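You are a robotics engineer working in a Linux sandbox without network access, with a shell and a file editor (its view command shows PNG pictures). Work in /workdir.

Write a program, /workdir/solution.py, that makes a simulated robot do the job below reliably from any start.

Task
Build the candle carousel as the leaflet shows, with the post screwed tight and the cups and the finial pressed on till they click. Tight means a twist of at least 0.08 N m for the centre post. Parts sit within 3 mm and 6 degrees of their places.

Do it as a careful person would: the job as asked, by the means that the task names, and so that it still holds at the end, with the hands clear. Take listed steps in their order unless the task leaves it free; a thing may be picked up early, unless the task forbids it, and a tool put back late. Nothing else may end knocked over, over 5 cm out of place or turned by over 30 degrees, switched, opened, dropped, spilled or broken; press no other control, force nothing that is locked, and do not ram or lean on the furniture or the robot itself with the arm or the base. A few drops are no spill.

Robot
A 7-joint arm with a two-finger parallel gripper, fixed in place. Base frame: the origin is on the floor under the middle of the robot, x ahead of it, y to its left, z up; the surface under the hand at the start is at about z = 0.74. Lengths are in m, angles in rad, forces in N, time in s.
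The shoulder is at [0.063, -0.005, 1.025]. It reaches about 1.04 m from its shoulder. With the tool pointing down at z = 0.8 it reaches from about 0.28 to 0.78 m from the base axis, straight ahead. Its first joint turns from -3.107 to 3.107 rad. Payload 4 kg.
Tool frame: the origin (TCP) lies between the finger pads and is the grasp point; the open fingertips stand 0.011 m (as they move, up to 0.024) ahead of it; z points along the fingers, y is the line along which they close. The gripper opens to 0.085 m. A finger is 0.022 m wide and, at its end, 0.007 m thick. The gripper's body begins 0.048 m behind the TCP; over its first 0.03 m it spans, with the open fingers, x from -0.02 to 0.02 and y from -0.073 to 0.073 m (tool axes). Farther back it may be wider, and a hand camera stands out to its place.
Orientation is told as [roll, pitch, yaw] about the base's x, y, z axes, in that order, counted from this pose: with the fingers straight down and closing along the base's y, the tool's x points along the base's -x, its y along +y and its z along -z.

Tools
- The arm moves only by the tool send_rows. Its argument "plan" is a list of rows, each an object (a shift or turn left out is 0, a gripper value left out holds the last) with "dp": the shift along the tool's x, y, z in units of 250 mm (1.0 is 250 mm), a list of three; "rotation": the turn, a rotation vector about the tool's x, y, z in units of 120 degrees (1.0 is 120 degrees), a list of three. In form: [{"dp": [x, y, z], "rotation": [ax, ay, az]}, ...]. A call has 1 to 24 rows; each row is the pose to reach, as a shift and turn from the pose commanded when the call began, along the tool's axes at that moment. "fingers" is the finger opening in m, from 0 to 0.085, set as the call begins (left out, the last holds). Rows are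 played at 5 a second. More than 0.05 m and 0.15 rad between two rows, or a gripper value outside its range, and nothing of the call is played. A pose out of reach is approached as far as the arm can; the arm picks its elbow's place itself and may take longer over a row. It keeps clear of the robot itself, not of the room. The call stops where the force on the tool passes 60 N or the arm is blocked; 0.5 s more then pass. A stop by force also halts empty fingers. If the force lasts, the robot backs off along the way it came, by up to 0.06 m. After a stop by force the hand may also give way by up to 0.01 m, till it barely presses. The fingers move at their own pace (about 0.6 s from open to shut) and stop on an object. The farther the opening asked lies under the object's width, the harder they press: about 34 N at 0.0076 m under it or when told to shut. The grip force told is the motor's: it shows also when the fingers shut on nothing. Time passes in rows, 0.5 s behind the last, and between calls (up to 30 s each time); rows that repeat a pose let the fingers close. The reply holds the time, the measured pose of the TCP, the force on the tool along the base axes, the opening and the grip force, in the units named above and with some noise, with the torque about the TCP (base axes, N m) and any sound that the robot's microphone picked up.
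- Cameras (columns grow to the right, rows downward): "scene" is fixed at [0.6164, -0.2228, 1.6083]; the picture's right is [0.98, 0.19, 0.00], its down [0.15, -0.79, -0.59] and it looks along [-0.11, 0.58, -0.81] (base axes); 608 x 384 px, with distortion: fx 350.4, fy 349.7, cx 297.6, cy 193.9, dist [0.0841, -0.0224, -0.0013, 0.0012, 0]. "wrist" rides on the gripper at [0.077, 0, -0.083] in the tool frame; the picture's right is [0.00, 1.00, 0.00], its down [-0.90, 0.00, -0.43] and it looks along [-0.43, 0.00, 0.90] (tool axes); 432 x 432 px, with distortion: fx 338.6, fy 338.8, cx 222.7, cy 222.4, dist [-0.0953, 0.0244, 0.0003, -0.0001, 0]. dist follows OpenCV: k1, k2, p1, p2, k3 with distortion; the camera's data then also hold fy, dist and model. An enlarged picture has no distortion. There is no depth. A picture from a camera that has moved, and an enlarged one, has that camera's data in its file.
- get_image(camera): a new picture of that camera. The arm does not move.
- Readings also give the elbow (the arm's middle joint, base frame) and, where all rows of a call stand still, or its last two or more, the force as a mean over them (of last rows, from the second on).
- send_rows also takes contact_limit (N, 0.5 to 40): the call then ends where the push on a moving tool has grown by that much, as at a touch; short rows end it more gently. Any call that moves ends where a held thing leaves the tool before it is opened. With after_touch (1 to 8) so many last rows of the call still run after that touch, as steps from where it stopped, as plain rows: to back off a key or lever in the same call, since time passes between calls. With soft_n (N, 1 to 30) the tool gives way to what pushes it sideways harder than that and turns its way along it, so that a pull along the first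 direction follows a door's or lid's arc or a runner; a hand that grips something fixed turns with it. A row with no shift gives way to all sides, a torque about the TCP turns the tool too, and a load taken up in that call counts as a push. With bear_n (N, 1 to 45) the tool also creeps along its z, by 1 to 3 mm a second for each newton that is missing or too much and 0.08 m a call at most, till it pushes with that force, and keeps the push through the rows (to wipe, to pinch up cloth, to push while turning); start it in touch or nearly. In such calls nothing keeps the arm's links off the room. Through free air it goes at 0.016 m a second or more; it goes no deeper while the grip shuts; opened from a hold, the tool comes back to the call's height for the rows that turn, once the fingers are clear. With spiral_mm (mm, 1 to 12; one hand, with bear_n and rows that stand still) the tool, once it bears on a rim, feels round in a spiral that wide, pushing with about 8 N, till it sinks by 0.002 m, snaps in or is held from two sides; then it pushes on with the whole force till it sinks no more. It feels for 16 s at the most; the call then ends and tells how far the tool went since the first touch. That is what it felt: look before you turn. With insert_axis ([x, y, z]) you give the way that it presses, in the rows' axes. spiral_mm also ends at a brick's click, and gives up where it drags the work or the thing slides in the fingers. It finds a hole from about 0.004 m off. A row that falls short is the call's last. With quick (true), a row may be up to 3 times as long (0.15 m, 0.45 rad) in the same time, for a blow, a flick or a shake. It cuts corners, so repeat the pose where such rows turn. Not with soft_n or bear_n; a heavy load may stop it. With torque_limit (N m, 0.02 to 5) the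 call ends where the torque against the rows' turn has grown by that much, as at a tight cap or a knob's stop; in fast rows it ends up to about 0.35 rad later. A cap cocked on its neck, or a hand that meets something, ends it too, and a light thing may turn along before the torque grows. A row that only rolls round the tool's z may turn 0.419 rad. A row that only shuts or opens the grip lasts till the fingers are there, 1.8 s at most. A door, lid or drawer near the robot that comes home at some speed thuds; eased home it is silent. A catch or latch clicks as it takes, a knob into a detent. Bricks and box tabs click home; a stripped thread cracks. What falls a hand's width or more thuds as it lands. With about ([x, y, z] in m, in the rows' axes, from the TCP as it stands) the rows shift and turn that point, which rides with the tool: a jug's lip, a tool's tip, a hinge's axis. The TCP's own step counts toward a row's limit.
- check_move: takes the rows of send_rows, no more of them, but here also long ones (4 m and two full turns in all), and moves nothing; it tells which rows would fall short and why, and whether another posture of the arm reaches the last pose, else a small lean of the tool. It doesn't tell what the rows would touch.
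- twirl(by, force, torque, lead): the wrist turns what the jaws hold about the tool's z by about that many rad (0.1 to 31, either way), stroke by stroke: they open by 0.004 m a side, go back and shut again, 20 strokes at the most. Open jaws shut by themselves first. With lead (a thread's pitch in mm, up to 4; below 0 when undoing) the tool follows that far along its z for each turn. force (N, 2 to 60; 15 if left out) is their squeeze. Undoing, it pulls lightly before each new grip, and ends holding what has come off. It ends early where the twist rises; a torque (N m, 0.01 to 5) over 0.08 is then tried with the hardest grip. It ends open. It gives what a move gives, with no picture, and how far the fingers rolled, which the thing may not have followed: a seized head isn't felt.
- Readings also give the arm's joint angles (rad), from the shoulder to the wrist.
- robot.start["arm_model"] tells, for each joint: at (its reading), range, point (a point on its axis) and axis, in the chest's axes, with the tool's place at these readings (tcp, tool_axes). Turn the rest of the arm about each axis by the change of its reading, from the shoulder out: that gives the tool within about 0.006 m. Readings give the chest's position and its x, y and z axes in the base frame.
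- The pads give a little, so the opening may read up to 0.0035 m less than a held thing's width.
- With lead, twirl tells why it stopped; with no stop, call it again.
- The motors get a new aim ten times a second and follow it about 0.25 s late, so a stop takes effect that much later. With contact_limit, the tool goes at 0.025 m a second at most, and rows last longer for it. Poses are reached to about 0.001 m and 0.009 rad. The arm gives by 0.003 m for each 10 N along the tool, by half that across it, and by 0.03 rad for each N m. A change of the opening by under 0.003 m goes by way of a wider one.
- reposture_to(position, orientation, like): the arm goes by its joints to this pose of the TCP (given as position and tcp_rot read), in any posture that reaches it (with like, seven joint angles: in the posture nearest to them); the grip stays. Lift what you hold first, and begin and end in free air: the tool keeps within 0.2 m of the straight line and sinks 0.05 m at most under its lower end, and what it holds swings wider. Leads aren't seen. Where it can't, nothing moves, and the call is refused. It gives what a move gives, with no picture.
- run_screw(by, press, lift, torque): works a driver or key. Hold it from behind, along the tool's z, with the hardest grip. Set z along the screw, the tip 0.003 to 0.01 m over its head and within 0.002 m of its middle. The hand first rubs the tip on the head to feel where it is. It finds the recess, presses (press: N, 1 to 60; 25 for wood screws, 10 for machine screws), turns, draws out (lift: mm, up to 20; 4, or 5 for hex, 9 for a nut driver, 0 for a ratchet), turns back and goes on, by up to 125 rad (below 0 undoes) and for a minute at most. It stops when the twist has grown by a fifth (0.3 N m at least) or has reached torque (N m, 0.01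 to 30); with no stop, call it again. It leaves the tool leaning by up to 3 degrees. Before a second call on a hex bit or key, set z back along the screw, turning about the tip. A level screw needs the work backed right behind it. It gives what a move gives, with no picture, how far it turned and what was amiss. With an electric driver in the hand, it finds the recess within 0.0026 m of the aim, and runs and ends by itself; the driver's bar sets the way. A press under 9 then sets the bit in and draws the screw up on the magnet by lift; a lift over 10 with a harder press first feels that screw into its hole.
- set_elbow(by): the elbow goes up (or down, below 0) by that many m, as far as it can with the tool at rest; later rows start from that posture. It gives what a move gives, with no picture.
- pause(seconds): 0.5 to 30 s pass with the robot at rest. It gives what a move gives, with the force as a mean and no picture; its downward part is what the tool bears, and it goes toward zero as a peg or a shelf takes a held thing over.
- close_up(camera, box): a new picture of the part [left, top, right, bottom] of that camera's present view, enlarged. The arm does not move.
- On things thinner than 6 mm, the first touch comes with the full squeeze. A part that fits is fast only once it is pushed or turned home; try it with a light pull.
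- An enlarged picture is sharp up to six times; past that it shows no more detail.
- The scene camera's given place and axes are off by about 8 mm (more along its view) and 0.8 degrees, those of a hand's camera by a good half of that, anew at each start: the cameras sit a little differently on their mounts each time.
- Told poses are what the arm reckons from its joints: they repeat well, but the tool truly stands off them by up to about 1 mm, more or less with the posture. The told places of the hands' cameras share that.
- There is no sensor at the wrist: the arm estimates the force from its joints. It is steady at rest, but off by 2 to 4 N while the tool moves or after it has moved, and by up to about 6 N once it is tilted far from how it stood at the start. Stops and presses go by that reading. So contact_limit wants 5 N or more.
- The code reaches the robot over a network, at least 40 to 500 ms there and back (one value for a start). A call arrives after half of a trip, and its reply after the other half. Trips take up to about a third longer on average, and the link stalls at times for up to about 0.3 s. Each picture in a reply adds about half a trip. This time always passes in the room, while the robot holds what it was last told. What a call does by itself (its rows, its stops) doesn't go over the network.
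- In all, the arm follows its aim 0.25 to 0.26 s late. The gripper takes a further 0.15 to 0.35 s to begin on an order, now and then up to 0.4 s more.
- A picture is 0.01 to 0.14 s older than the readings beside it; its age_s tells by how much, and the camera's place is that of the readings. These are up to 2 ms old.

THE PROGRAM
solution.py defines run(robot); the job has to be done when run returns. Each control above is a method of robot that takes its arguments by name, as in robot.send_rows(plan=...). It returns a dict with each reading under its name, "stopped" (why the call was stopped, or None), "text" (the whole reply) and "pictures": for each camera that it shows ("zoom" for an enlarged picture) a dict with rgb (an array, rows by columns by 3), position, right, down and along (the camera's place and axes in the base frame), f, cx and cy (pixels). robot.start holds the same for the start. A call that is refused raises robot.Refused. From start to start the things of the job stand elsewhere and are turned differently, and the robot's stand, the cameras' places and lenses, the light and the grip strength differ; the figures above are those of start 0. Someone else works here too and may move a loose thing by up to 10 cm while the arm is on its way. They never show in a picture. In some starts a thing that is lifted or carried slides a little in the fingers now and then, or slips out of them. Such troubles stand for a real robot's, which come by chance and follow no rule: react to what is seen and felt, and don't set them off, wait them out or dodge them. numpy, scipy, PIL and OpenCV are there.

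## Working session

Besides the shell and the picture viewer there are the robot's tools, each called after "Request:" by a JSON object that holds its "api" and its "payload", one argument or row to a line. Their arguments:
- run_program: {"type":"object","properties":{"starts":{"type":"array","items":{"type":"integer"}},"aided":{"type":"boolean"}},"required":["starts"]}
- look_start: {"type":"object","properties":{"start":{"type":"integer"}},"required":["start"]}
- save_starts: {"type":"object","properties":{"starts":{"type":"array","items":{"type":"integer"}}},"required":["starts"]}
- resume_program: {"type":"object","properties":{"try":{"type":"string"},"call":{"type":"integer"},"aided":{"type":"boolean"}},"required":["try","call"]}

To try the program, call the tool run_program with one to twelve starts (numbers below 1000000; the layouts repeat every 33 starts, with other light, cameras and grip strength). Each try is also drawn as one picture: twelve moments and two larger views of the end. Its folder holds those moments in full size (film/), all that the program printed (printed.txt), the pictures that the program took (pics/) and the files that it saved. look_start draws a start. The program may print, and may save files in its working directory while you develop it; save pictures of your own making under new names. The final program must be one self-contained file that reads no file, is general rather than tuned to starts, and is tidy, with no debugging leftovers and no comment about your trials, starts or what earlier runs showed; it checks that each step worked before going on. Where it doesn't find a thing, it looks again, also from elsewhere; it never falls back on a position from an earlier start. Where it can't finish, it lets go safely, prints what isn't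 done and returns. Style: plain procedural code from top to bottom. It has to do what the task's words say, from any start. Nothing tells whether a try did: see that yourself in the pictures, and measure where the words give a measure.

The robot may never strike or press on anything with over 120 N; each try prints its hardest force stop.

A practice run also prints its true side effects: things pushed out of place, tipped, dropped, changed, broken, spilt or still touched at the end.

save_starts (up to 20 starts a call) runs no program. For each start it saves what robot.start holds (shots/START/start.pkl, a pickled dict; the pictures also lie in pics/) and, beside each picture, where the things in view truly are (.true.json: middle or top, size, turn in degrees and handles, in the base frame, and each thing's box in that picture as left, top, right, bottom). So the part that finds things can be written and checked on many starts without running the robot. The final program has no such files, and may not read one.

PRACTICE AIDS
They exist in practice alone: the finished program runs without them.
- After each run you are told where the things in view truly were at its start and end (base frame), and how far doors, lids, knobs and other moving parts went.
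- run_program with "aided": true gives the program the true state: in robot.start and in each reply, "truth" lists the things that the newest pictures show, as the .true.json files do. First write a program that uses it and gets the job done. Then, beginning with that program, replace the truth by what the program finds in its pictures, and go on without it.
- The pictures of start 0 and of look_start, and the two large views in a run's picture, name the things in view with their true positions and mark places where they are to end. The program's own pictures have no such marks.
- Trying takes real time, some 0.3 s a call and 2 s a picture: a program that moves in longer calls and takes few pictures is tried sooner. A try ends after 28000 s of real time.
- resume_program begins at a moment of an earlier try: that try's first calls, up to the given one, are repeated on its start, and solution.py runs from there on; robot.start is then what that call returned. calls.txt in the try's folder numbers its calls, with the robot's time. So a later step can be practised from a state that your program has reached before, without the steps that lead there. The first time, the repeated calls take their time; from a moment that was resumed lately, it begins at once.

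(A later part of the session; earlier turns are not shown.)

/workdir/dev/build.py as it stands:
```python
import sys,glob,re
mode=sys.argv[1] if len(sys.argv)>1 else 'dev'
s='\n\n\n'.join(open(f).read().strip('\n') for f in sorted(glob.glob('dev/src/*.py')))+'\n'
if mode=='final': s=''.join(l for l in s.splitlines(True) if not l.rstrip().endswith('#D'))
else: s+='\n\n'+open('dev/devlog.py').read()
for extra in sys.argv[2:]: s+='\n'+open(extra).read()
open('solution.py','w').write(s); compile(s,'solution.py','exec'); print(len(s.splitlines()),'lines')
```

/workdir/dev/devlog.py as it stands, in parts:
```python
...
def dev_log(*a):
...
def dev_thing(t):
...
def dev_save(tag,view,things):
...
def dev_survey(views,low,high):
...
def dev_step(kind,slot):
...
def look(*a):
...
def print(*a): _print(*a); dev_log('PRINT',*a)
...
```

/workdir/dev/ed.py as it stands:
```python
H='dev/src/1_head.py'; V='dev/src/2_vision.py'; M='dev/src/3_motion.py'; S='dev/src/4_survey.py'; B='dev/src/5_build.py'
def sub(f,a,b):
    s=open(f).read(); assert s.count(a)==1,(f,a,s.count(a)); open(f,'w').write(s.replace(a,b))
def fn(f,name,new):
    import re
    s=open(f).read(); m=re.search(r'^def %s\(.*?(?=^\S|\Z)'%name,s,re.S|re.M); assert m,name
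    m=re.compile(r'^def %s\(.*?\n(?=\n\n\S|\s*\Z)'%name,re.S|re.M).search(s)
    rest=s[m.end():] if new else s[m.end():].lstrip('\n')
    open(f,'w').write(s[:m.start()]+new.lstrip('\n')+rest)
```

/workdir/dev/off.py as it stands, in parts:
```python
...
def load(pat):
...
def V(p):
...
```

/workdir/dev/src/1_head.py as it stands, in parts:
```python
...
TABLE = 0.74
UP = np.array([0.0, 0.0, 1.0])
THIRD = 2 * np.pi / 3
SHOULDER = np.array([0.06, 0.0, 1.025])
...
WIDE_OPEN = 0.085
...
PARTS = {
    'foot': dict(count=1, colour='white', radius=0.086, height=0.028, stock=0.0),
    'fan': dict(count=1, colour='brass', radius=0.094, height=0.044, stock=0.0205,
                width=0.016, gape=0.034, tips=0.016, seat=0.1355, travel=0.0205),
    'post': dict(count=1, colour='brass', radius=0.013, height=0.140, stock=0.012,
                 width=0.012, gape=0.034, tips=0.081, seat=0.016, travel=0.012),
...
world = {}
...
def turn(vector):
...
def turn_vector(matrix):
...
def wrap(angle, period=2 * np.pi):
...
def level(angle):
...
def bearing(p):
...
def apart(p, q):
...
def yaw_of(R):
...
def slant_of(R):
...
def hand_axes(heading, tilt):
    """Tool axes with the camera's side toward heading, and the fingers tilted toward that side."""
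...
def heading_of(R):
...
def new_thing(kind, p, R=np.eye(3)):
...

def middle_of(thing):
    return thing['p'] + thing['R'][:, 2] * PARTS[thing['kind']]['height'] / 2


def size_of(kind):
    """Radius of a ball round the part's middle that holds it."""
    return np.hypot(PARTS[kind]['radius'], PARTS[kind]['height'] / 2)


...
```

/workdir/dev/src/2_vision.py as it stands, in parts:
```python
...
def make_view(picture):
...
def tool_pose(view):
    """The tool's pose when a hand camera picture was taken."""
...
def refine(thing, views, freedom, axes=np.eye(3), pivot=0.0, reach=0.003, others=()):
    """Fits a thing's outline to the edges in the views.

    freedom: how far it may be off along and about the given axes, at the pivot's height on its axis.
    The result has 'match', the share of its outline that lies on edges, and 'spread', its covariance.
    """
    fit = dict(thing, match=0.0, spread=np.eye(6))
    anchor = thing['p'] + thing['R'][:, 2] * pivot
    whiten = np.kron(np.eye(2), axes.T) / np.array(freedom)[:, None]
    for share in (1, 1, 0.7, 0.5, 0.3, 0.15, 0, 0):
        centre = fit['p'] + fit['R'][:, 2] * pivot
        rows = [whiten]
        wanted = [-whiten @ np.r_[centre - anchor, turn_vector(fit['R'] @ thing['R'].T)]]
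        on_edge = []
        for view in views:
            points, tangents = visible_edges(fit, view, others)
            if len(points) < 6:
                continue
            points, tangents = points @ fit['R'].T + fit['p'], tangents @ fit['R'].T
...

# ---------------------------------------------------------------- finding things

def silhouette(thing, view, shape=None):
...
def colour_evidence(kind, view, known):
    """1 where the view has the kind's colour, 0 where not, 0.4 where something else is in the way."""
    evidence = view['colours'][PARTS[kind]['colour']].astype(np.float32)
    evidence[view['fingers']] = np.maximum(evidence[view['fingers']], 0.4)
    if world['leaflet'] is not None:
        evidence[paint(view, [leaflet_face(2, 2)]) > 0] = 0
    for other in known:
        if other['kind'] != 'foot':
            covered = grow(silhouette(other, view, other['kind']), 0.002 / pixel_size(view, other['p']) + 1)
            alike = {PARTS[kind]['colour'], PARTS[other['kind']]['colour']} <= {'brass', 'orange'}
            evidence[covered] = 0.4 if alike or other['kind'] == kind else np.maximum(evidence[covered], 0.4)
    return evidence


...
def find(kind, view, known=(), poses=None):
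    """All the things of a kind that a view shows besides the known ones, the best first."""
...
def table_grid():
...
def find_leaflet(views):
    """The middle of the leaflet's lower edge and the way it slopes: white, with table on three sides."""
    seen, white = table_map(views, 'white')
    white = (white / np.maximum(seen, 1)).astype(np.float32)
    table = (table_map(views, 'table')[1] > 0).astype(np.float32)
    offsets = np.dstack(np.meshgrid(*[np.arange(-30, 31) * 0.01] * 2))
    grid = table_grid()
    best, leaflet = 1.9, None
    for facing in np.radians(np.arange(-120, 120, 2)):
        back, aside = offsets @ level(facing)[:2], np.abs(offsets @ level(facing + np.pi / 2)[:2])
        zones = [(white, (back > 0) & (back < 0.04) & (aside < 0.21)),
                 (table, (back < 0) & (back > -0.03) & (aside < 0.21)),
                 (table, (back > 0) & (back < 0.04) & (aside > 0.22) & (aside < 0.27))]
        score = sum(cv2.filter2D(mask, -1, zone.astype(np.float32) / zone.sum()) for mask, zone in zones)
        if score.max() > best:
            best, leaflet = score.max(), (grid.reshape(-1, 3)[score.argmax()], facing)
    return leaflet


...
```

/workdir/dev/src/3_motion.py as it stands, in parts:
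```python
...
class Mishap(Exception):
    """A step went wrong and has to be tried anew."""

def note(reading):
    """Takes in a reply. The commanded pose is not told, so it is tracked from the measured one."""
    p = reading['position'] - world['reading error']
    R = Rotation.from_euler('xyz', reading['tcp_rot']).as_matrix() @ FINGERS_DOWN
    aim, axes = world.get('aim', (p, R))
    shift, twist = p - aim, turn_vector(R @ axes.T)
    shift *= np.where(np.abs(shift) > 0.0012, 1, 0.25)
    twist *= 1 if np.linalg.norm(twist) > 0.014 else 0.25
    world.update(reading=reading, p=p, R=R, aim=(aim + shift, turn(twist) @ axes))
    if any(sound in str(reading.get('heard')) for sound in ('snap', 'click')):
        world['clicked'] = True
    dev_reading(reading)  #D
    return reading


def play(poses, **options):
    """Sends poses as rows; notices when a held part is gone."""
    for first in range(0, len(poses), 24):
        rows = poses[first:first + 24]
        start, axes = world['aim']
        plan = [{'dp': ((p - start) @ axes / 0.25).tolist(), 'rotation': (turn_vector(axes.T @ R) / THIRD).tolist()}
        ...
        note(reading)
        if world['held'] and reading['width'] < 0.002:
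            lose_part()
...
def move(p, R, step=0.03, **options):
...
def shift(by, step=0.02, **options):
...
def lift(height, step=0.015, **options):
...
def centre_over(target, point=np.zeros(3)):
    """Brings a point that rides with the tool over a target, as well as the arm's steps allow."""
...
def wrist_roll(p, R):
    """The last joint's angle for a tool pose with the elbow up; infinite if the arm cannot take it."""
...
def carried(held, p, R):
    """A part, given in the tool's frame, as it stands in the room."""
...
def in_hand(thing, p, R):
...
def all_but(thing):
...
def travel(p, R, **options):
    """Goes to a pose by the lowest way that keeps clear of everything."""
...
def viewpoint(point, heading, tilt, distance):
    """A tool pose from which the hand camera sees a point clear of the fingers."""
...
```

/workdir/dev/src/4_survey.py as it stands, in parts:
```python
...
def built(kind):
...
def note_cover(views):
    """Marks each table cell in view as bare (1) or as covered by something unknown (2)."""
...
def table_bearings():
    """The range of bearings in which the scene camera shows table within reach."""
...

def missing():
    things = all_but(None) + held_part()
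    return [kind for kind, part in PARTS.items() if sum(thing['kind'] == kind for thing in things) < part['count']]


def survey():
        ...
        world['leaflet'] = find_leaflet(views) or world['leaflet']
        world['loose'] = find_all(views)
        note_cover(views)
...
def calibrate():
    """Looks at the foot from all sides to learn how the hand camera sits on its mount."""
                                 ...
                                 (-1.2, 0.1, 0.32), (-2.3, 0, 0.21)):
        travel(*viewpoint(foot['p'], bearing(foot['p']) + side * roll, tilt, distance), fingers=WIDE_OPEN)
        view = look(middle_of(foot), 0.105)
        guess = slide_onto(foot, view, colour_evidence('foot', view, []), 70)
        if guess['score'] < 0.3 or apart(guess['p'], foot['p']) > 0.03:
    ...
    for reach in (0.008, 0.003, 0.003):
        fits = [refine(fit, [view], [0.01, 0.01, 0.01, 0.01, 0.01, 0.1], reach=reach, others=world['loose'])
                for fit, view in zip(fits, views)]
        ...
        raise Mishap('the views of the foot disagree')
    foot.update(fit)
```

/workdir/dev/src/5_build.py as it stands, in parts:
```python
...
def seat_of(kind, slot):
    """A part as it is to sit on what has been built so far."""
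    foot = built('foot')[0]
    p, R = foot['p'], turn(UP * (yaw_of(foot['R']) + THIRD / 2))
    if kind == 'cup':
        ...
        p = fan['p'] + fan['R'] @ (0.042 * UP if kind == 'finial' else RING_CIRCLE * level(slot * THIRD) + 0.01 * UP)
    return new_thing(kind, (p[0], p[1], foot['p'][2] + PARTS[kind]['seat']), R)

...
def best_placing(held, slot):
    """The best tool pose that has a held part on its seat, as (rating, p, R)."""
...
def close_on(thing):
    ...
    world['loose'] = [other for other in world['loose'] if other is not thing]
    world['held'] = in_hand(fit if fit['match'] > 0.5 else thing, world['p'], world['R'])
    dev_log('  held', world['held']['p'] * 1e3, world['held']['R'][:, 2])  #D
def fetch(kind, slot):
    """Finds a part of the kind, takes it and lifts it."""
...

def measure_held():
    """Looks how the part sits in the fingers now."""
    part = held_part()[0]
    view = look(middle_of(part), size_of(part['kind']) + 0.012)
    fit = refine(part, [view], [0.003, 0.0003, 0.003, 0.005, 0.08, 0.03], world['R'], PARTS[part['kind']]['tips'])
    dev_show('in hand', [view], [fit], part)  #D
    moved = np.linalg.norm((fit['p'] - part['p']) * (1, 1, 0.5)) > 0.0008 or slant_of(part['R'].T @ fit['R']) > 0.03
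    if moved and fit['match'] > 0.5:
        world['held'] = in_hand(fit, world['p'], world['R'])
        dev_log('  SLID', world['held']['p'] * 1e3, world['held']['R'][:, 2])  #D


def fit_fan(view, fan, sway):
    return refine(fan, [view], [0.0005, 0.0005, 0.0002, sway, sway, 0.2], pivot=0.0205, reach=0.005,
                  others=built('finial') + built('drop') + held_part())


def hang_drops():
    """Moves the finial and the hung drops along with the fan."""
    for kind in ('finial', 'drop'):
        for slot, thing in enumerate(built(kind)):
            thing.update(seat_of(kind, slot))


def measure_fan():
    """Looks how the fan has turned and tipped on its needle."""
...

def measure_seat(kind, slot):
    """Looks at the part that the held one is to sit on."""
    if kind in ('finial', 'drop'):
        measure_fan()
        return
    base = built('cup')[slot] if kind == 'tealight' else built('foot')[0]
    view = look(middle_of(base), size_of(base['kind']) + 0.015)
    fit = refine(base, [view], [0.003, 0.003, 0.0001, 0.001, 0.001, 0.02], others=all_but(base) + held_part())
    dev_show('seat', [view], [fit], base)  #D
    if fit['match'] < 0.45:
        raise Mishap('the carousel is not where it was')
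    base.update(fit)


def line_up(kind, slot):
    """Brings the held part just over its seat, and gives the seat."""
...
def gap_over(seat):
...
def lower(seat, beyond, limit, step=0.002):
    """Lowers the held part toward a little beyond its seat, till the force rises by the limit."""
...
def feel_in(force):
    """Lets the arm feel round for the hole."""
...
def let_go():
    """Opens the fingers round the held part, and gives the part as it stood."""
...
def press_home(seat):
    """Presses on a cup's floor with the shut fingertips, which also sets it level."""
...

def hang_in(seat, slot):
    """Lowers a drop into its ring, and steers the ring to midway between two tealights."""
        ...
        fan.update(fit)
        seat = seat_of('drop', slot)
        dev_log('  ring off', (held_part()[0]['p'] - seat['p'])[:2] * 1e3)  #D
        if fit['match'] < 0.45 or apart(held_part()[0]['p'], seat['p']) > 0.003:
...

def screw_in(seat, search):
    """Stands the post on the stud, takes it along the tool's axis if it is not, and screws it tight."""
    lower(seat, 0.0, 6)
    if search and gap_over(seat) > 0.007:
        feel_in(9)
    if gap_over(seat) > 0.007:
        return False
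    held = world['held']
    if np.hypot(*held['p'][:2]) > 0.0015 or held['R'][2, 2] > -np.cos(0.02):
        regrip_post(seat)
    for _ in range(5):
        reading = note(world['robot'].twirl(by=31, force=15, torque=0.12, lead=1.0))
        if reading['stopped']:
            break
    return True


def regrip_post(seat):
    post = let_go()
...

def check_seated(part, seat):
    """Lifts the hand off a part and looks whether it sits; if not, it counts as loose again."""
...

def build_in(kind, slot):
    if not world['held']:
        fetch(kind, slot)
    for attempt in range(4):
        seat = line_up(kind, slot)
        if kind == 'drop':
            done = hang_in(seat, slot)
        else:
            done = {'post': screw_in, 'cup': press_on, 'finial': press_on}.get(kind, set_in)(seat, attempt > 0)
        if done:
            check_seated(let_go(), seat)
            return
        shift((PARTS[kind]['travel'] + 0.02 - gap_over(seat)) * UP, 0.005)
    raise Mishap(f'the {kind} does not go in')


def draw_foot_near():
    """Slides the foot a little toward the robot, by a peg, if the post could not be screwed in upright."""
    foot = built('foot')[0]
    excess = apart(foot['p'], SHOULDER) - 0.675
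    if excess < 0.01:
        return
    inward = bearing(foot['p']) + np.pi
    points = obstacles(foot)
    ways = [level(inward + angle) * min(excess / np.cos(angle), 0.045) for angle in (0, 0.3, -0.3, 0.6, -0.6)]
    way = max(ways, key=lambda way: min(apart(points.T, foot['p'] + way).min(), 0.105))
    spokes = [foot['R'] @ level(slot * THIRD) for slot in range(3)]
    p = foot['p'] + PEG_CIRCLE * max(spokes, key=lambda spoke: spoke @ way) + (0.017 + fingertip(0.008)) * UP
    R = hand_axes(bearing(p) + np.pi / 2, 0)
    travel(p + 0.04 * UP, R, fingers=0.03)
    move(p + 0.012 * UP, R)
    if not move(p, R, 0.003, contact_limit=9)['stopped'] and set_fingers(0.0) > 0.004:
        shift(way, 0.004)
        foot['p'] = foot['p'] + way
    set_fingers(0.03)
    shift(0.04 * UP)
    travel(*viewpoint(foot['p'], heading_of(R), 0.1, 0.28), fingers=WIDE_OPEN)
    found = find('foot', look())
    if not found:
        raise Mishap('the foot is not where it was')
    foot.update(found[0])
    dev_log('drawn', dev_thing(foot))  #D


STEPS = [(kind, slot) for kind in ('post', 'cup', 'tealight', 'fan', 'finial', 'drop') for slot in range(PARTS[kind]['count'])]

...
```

View /workdir/tmp/a.png

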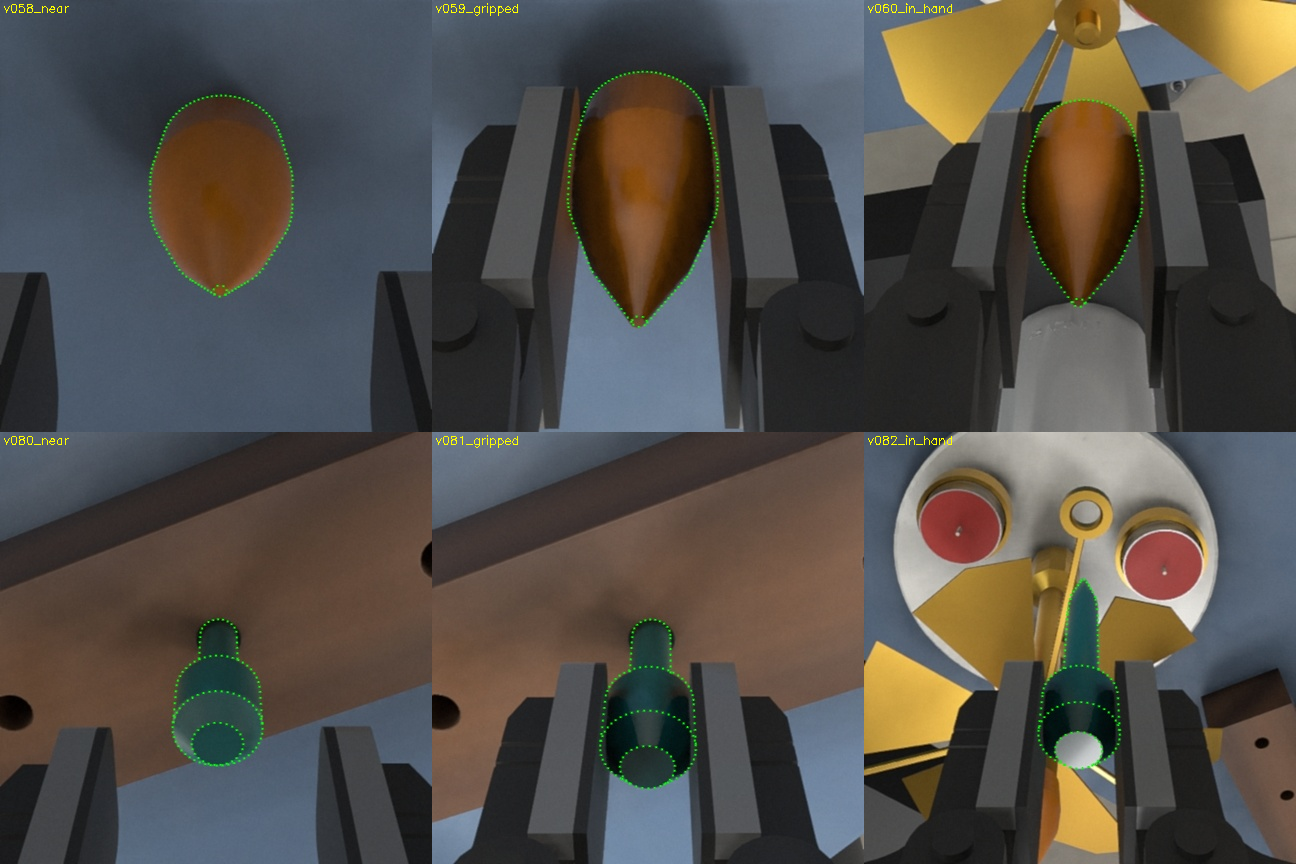

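```bash
cd /workdir; cp -r dev/src dev/src_v15; cat > tmp/e1.py <<'E'
import sys; sys.path.insert(0,'dev')
from ed import *
sub(H,'''def size_of(kind):''','''def point_on(thing, height):
    return thing['p'] + thing['R'][:, 2] * height


def nudged(thing, by=np.zeros(3), twist=np.zeros(3), pivot=0.0):
    """The thing, shifted, and turned about the point of its axis at the pivot's height."""
    R = turn(twist) @ thing['R']
    return dict(thing, p=point_on(thing, pivot) + by - R[:, 2] * pivot, R=R)


def size_of(kind):''')
sub(H,'''def middle_of(thing):
    return thing['p'] + thing['R'][:, 2] * PARTS[thing['kind']]['height'] / 2


''','')
sub(H,'''def nudged(''','''def middle_of(thing):
    return point_on(thing, PARTS[thing['kind']]['height'] / 2)


def nudged(''')
sub(V,"anchor = thing['p'] + thing['R'][:, 2] * pivot","anchor = point_on(thing, pivot)")
sub(V,"centre = fit['p'] + fit['R'][:, 2] * pivot","centre = point_on(fit, pivot)")
sub(V,'''# ---------------------------------------------------------------- finding things
''','''def best_fit(guesses, *args, **options):
    """Refines one guess after the other, till one fits beyond doubt, and gives the best."""
    fits = []
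    for guess in guesses:
        fits.append(refine(guess, *args, **options))
        if fits[-1]['match'] > 0.85:
            break
    return max(fits, key=lambda fit: fit['match'])


# ---------------------------------------------------------------- finding things
''')
sub(V,'''    evidence[view['fingers']] = np.maximum(evidence[view['fingers']], 0.4)
''','''    blocked = view['fingers'] | (kind == 'foot') & (view['colours']['brass'] | view['colours']['red'])
    evidence[blocked] = np.maximum(evidence[blocked], 0.4)
''')
fn(V,'find_all','''
def find_more(views):
    """Adds the missing parts that the views show to the loose ones."""
    for kind in missing():
        known = all_but(None)
        fits = [fit for view in views for fit in find(kind, view, known + held_part(*view['tool']))
                if all(apart(fit['p'], other['p']) > 0.02 for other in known)]
        world['loose'] += sorted(fits, key=merit_of)[-1:]
''')
sub(V,"    return leaflet\n","    dev_log('leaflet score', best)  #D\n    return leaflet\n")
sub(M,"reading['width'] < 0.002:","reading['width'] < PARTS[world['held']['kind']]['width'] - 0.005:")
fn(S,'held_part','''
def held_part(*pose):
    """The part in the hand, if any, as it stands in the room."""
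    return [carried(world['held'], *(pose or (world['p'], world['R'])))] if world['held'] else []
''')
fn(S,'missing','''
def missing():
    kinds = [thing['kind'] for thing in all_but(None) + held_part()]
    return [kind for kind, part in PARTS.items() for _ in range(part['count'] - kinds.count(kind))]
''')
fn(S,'survey','''
def go_and_look(pose, *ball):
    travel(*pose, **({} if world['held'] else {'fingers': WIDE_OPEN}))
    return look(*ball)


def survey():
    """Looks over the table for the loose parts, from more places as long as one is missing."""
    low, high = table_bearings()
    world['loose'], views = [], []
    for radius, height, tilt, wider, count in ((0.5, 0.41, 0.55, 0, 3), (0.4, 0.36, 0.3, 0.3, 4),
                                               (0.58, 0.36, 0.65, 0.15, 5)):
        angles = np.linspace(low - wider, high + wider, count)
        for angle in angles[::1 if bearing(world['p']) < angles.mean() else -1]:
            p = SHOULDER * (1, 1, 0) + radius * level(angle) + (TABLE + height) * UP
            views.append(go_and_look((p, hand_axes(angle, tilt))))
        world['leaflet'] = find_leaflet(views) or world['leaflet']
        find_more(views[-count:])
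        note_cover(views)
        dev_survey(views[-count:], low, high)  #D
        if not missing():
            break


def find_carousel():
    """Looks for the foot about where it was, and moves all that is built on it along."""
    foot = built('foot')[0]
    for roll, distance in ((0, 0.36), (1.3, 0.42), (-1.3, 0.42)):
        view = go_and_look(viewpoint(foot['p'], bearing(foot['p']) + roll, 0.25, distance))
        found = [fit for fit in find('foot', view, held_part()) if apart(fit['p'], foot['p']) < 0.2]
        if found:
            break
    else:
        raise Mishap('the foot is not to be seen')
    dev_show('carousel', [view], found[:1], foot)  #D
    angle = wrap(yaw_of(found[0]['R']) - yaw_of(foot['R']), THIRD)
    if apart(found[0]['p'], foot['p']) > 0.003 or abs(angle) > (0.15 if built('cup') else 0.02):
        old, new = foot['p'], np.r_[found[0]['p'][:2], foot['p'][2]]
        for thing in world['built']:
            thing.update(p=new + turn(UP * angle) @ (thing['p'] - old), R=turn(UP * angle) @ thing['R'])
''')
sub(S,'''    foot = built('foot')[0]
    side =''','''    if 'foot' in missing():
        raise Mishap('the foot is not to be seen')
    foot = next(thing for thing in world['loose'] if thing['kind'] == 'foot')
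    side =''')
sub(S,'''        travel(*viewpoint(foot['p'], bearing(foot['p']) + side * roll, tilt, distance), fingers=WIDE_OPEN)
        view = look(middle_of(foot), 0.105)
''','''        pose = viewpoint(foot['p'], bearing(foot['p']) + side * roll, tilt, distance)
        view = go_and_look(pose, middle_of(foot), 0.105)
''')
sub(S,"others=world['loose'])","others=all_but(foot))")
sub(S,"    foot.update(fit)\n","    world.update(loose=all_but(foot), built=[dict(fit, slot=0)])\n")

sub(B,"    return new_thing(kind, (p[0], p[1], foot['p'][2] + PARTS[kind]['seat']), R)","    return dict(new_thing(kind, (p[0], p[1], foot['p'][2] + PARTS[kind]['seat']), R), slot=slot)")
sub(B,"    world['held'] = in_hand(fit if fit['match'] > 0.5 else thing, world['p'], world['R'])","    world['held'] = dict(in_hand(fit if fit['match'] > 0.5 else thing, world['p'], world['R']), home=thing.get('home', thing))")
fn(B,'measure_held','''
def measure_held():
    """Looks how the part sits in the fingers now.

    One picture tells its distance poorly, so a small shift is taken for a slide straight down.
    """
    part = held_part()[0]
    kind, pivot = part['kind'], PARTS[part['kind']]['tips'] + 0.005
    view = look(middle_of(part) - 0.004 * UP, size_of(kind) + 0.014)
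    axes, reach = hand_axes(heading_of(world['R']), 0), max(0.002, size_of(kind) / 15)
    guesses = [nudged(part, -down * UP, swing * axes[:, 1], pivot)
               for swing in (0, -0.15, 0.15, -0.3, 0.3) for down in (0, 0.004, 0.008, 0.013, -0.005)]
    fit = best_fit(guesses, [view], [0.003, 0.0003, 0.005, 0.01, 0.1, 0.1], axes, pivot, reach)
    dev_show('in hand', [view], [fit], part)  #D
    aside = (point_on(fit, pivot) - point_on(part, pivot)) * (1, 1, 0)
    if np.linalg.norm(aside) < 0.002:
        fit = dict(refine(nudged(fit, -aside), [view], [1e-6, 0.0003, 0.005, 0.01, 0.1, 0.1], axes, pivot, 0.002),
                   match=fit['match'])
        dev_show('locked', [view], [fit], part)  #D
    if fit['match'] < 0.45:
        raise BadGrip(f'the {kind} has shifted too far in the fingers')
    if np.linalg.norm(fit['p'] - part['p']) > 0.001 or np.linalg.norm(turn_vector(part['R'].T @ fit['R'])) > 0.035:
        world['held'] = in_hand(fit, world['p'], world['R'])
        dev_slid(fit, part, pivot)  #D
''')
sub(M,'''def note(reading):''','''class BadGrip(Mishap):
    """The held part has to be put back and taken anew."""


def note(reading):''')
fn(B,'hang_drops','''
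def hang_drops():
    """Moves the finial and the hung drops along with the fan."""
    for thing in built('finial') + built('drop'):
        thing.update(seat_of(thing['kind'], thing['slot']))
''')
fn(B,'measure_seat','''
def measure_seat(kind, slot):
    """Looks at the part that the held one is to sit on."""
    if kind in ('finial', 'drop'):
        measure_fan()
        return
    base = built('cup')[slot] if kind == 'tealight' else built('foot')[0]
    view = look(middle_of(base), size_of(base['kind']) + 0.015)
    guesses = [base] + [nudged(base, 0.004 * level(k * np.pi / 3)) for k in range(6) if kind == 'tealight']
    fit = best_fit(guesses, [view], [0.003, 0.003, 0.0001, 0.001, 0.001, 0.02], others=all_but(base) + held_part())
    dev_show('seat', [view], [fit], base)  #D
    if fit['match'] < 0.45:
        raise Mishap('the carousel is not where it was')
    base.update(p=np.r_[fit['p'][:2], base['p'][2]], R=turn(UP * yaw_of(fit['R'])))
''')
fn(B,'line_up','''
def hover(kind, slot, height):
    """Brings the held part to a height over its first touch with the seat."""
    merit, p, R = best_placing(world['held'], slot)
    dev_log('  placing', merit, 'roll', wrist_roll(p, R), 'tilt', np.arcsin(R[2, 0]))  #D
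    if merit < -0.5:
        raise BadGrip(f'the {kind} cannot be built in as it is held')
    p = p + PARTS[kind]['travel'] * UP
    if np.linalg.norm(turn_vector(R.T @ world['R'])) > 0.1 or apart(p, world['p']) > 0.01 or height > 0.03:
        travel(p + 0.04 * UP, R)
    if height < 0.03:
        move(p + height * UP, R, 0.015)


def line_up(kind, slot):
    """Brings the held part just over its seat, looking at both on the way down, and gives the seat."""
    for height in (0.04, 0.010):
        hover(kind, slot, height)
        measure_held()
        measure_seat(kind, slot)
    hover(kind, slot, 0.004)
    seat = seat_of(kind, slot)
    centre_over(seat['p'], world['held']['p'])
    return seat
''')
fn(B,'screw_in','''
def screw_in(seat, search):
    """Stands the post on the stud, takes it along the tool's axis if it is not, and screws it tight."""
    lower(seat, 0.0, 6)
    if search and gap_over(seat) > 0.007:
        feel_in(9)
    if gap_over(seat) > 0.007:
        return False
    held = world['held']
    if np.hypot(*held['p'][:2]) > 0.0015 or held['R'][2, 2] > -np.cos(0.02):
        regrip_post(seat)
    for _ in range(6):
        reading = note(world['robot'].twirl(by=31, force=15, torque=0.12, lead=1.0))
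        if 'torque asked' in (reading['stopped'] or ''):
            return True
    world['loose'].append(let_go())
    raise Mishap('the post does not come tight')
''')
fn(B,'check_seated','''
def sits(seat, view):
    """The part as the view shows it on its seat, or None if it is not there."""
    kind = seat['kind']
    guesses = [nudged(seat, height * UP) for height in (0, -0.002, 0.002, -0.005, 0.005)]
    others = [thing for thing in world['built'] if thing is not seat]
    fit = best_fit(guesses, [view], [0.002, 0.002, 0.002, 0.03, 0.03, 0.1], reach=max(0.002, size_of(kind) / 15),
                   others=others)
    dev_show('seated', [view], [fit], seat)  #D
    play_room = 0.007 if kind == 'drop' else 0.003
    return fit if fit['match'] > 0.55 and np.abs(fit['p'] - seat['p']).max() < play_room else None


def check_seated(seat):
    """Looks whether a part sits, if need be from other sides too, and counts it as built."""
    ball = middle_of(seat), size_of(seat['kind']) + 0.012
    fit = sits(seat, look(*ball))
    for roll in (0, 1.5, -1.5):
        fit = fit or sits(seat, go_and_look(viewpoint(ball[0], bearing(ball[0]) + roll, -0.1, 0.2), *ball))
    if not fit:
        raise Mishap(f'the {seat["kind"]} does not sit in its place')
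    world['built'].append(dict(seat, R=fit['R']) if seat['kind'] == 'fan' else seat)
''')
fn(B,'build_in','''
def build_in(kind, slot):
    """Fetches a part, puts it in its place and checks that it sits."""
    if not world['held']:
        fetch(kind, slot)
    part = PARTS[kind]
    put_in = {'post': screw_in, 'cup': press_on, 'finial': press_on, 'drop': hang_in}.get(kind, set_in)
    for attempt in range(4):
        seat = line_up(kind, slot)
        if put_in(seat, attempt > 0):
            break
        dev_log('PRINT retry', kind)  #D
        shift((part['travel'] + 0.02 - gap_over(seat)) * UP, 0.005)
    else:
        raise BadGrip(f'the {kind} does not go in')
    if kind == 'fan':
        seat['R'] = held_part()[0]['R']
    let_go()
    lift(part['height'] - part['tips'] + 0.03)
    if kind == 'cup':
        press_home(seat)
    check_seated(seat_of(kind, slot) if kind == 'drop' else seat)


def put_back():
    """Sets the held part down where it was taken from."""
    held = world['held']
    home = held['home']
    R = home['R'] @ held['R'].T
    p = home['p'] - R @ held['p']
    travel(p + 0.045 * UP, R)
    centre_over(p)
    shift(-0.06 * UP, 0.003, contact_limit=5)
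    let_go()
    lift(0.08)
''')
sub(B,'''def hang_in(seat, slot):''','''def hang_in(seat, _search):''')
sub(B,"        seat = seat_of('drop', slot)\n","        seat = seat_of('drop', seat['slot'])\n")
sub(B,'''    travel(*viewpoint(foot['p'], heading_of(R), 0.1, 0.28), fingers=WIDE_OPEN)
    found = find('foot', look())
    if not found:
        raise Mishap('the foot is not where it was')
    foot.update(found[0])
    dev_log('drawn', dev_thing(foot))  #D
''','''    find_carousel()
''')
s=open(B).read(); s=s[:s.index('STEPS = [')].rstrip()+'\n'; open(B,'w').write(s)
open('dev/src/6_main.py','w').write('''# ---------------------------------------------------------------- the job

def steps_left():
    return [(kind, slot) for kind in ('post', 'cup', 'tealight', 'fan', 'finial', 'drop')
            for slot in range(len(built(kind)), PARTS[kind]['count'])]


def take_stock():
    """Lifts the hand clear and finds out where everything stands."""
    lift(max(TABLE + 0.3 - world['p'][2], 0.05), 0.03)
    if world['built']:
        find_carousel()
    if not world['held']:
        survey()
    if not world['built']:
        calibrate()
    if not world['held'] and not built('post'):
        draw_foot_near()


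def run(robot):
    world.clear()
    world.update({'robot': robot, 'skins': {}, 'lens error': np.zeros(6), 'leaflet': None, 'built': [], 'loose': [],
                  'first pictures': robot.start['pictures'], 'held': None,
                  'cover': np.zeros(table_grid().shape[:2], int)})
    world['reading error'] = robot.start['position'] - tool_pose(make_view(robot.start['pictures']['wrist']))[0]
    note(robot.start)
    regrip = False
    for _ in range(4):
        try:
            if regrip and world['held']:
                put_back()
            take_stock()
            for kind, slot in steps_left():
                dev_step(kind, slot)  #D
                build_in(kind, slot)
            dev_step('end', 0)  #D
            measure_fan()
            break
        except (Mishap, robot.Refused) as mishap:
            print(f'Trying again: {mishap}')
            regrip = isinstance(mishap, BadGrip)
            dev_save('mishap', look(), [])  #D
''')
E
python3 tmp/e1.py; cat >> dev/devlog.py <<'E'
def dev_slid(fit,part,pivot):
    d=(point_on(fit,pivot)-point_on(part,pivot)); A=hand_axes(heading_of(world['R']),0); r=np.degrees(turn_vector(fit['R']@part['R'].T))
    dev_log('  SLID' if np.linalg.norm(d)>0.002 or np.linalg.norm(r)>3 else '  adj',fit['kind'],d@A*1e3,r@A)
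E
sed -i 's/.replace("> sag:\\n\\n","> sag:\\n        pass\\n")//' dev/off.py; echo "Z='dev/src/6_main.py'" >> dev/ed.py; python3 dev/build.py dev
cat > tmp/t2.py <<'E'
exec(open('dev/off.py').read())
import os,re
src=open('dev/src/5_build.py').read(); exec(src)
def dev_show(tag,views,fits,before): print('  ',tag,fits[0]['kind'],'m %.2f'%fits[0]['match'],np.round((fits[0]['p']-before['p'])@hand_axes(heading_of(world['R']),0)*1e3,1),'%.1f'%np.degrees(slant_of(before['R'].T@fits[0]['R'])),end='')
def dev_slid(*a): print(' ADJ',end='')
for f in sorted(glob.glob('runs/015_start1[35]/*_in_hand.jpg')):
    v=V(load(f[:-12]+'.pkl')[0]); look=lambda *a:v
    if world['held']['kind'] in ('cup','tealight') and '15/' in f: continue
    t=time.time(); measure_held(); print(' %.1fs'%(time.time()-t))
E
python3 tmp/t2.py
```

```text
1484 lines
   in hand post m 0.97 [-0.7 -0.1  2.3] 0.8   locked post m 0.97 [-0.  -0.1  0.1] 0.0 0.1s
   in hand cup m 0.91 [-0.4 -0.   0.3] 0.2   locked cup m 0.91 [ 0. -0. -0.] 0.2 0.1s
   in hand cup m 0.91 [-0.2  0.   0.1] 0.1   locked cup m 0.91 [ 0.  0. -0.] 0.1 0.1s
   in hand cup m 0.92 [-0.4 -0.   0.4] 0.3   locked cup m 0.92 [ 0. -0.  0.] 0.1 0.1s
   in hand tealight m 0.94 [-0.5 -0.   0.6] 0.1   locked tealight m 0.94 [ 0.1 -0.1  0.1] 0.4 0.0s
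   in hand tealight m 0.96 [-0. -0.  0.] 0.2   locked tealight m 0.96 [-0.1 -0.1  0.1] 0.2 0.0s
   in hand tealight m 0.94 [-0.3 -0.   0.3] 0.2   locked tealight m 0.94 [ 0.  -0.   0.1] 0.2 0.0s
   in hand fan m 0.92 [ 0.   0.  -0.1] 0.0   locked fan m 0.92 [ 0.   0.  -0.1] 0.0 0.2s
   in hand finial m 0.81 [-1.   0.1  1.6] 1.6   locked finial m 0.81 [-0.1  0.2 -0. ] 0.8 0.5s
   in hand drop m 0.69 [-1.5  0.1  0.7] 0.9   locked drop m 0.69 [-0.3  0.2  0. ] 0.4 0.6s
   in hand drop m 0.76 [-1.5 -0.3  1.3] 0.5   locked drop m 0.76 [-0.9 -0.3 -0.1] 0.9 0.6s
   in hand drop m 0.74 [-1.8 -0.1  0.6] 1.2   locked drop m 0.74 [-1.3 -0.1 -0.2] 1.4 ADJ 0.6s
   in hand post m 0.95 [-0.1  0.2  1.2] 0.4   locked post m 0.95 [0.1 0.2 0.1] 0.1 0.0s
   in hand fan m 0.92 [-0.2 -0.   6.8] 0.5   locked fan m 0.92 [ 0.  -0.   6.4] 0.1 ADJ 0.3s
   in hand fan m 0.93 [-0.2 -0.   6.9] 0.5   locked fan m 0.93 [ 0.  -0.   6.5] 0.1 ADJ 0.3s
   in hand fan m 0.92 [-0.2 -0.   6.8] 0.5   locked fan m 0.92 [ 0.  -0.   6.4] 0.1 ADJ 0.3s
   in hand fan m 0.92 [-0.2 -0.   6.8] 0.5   locked fan m 0.92 [ 0.  -0.   6.4] 0.1 ADJ 0.3s
```

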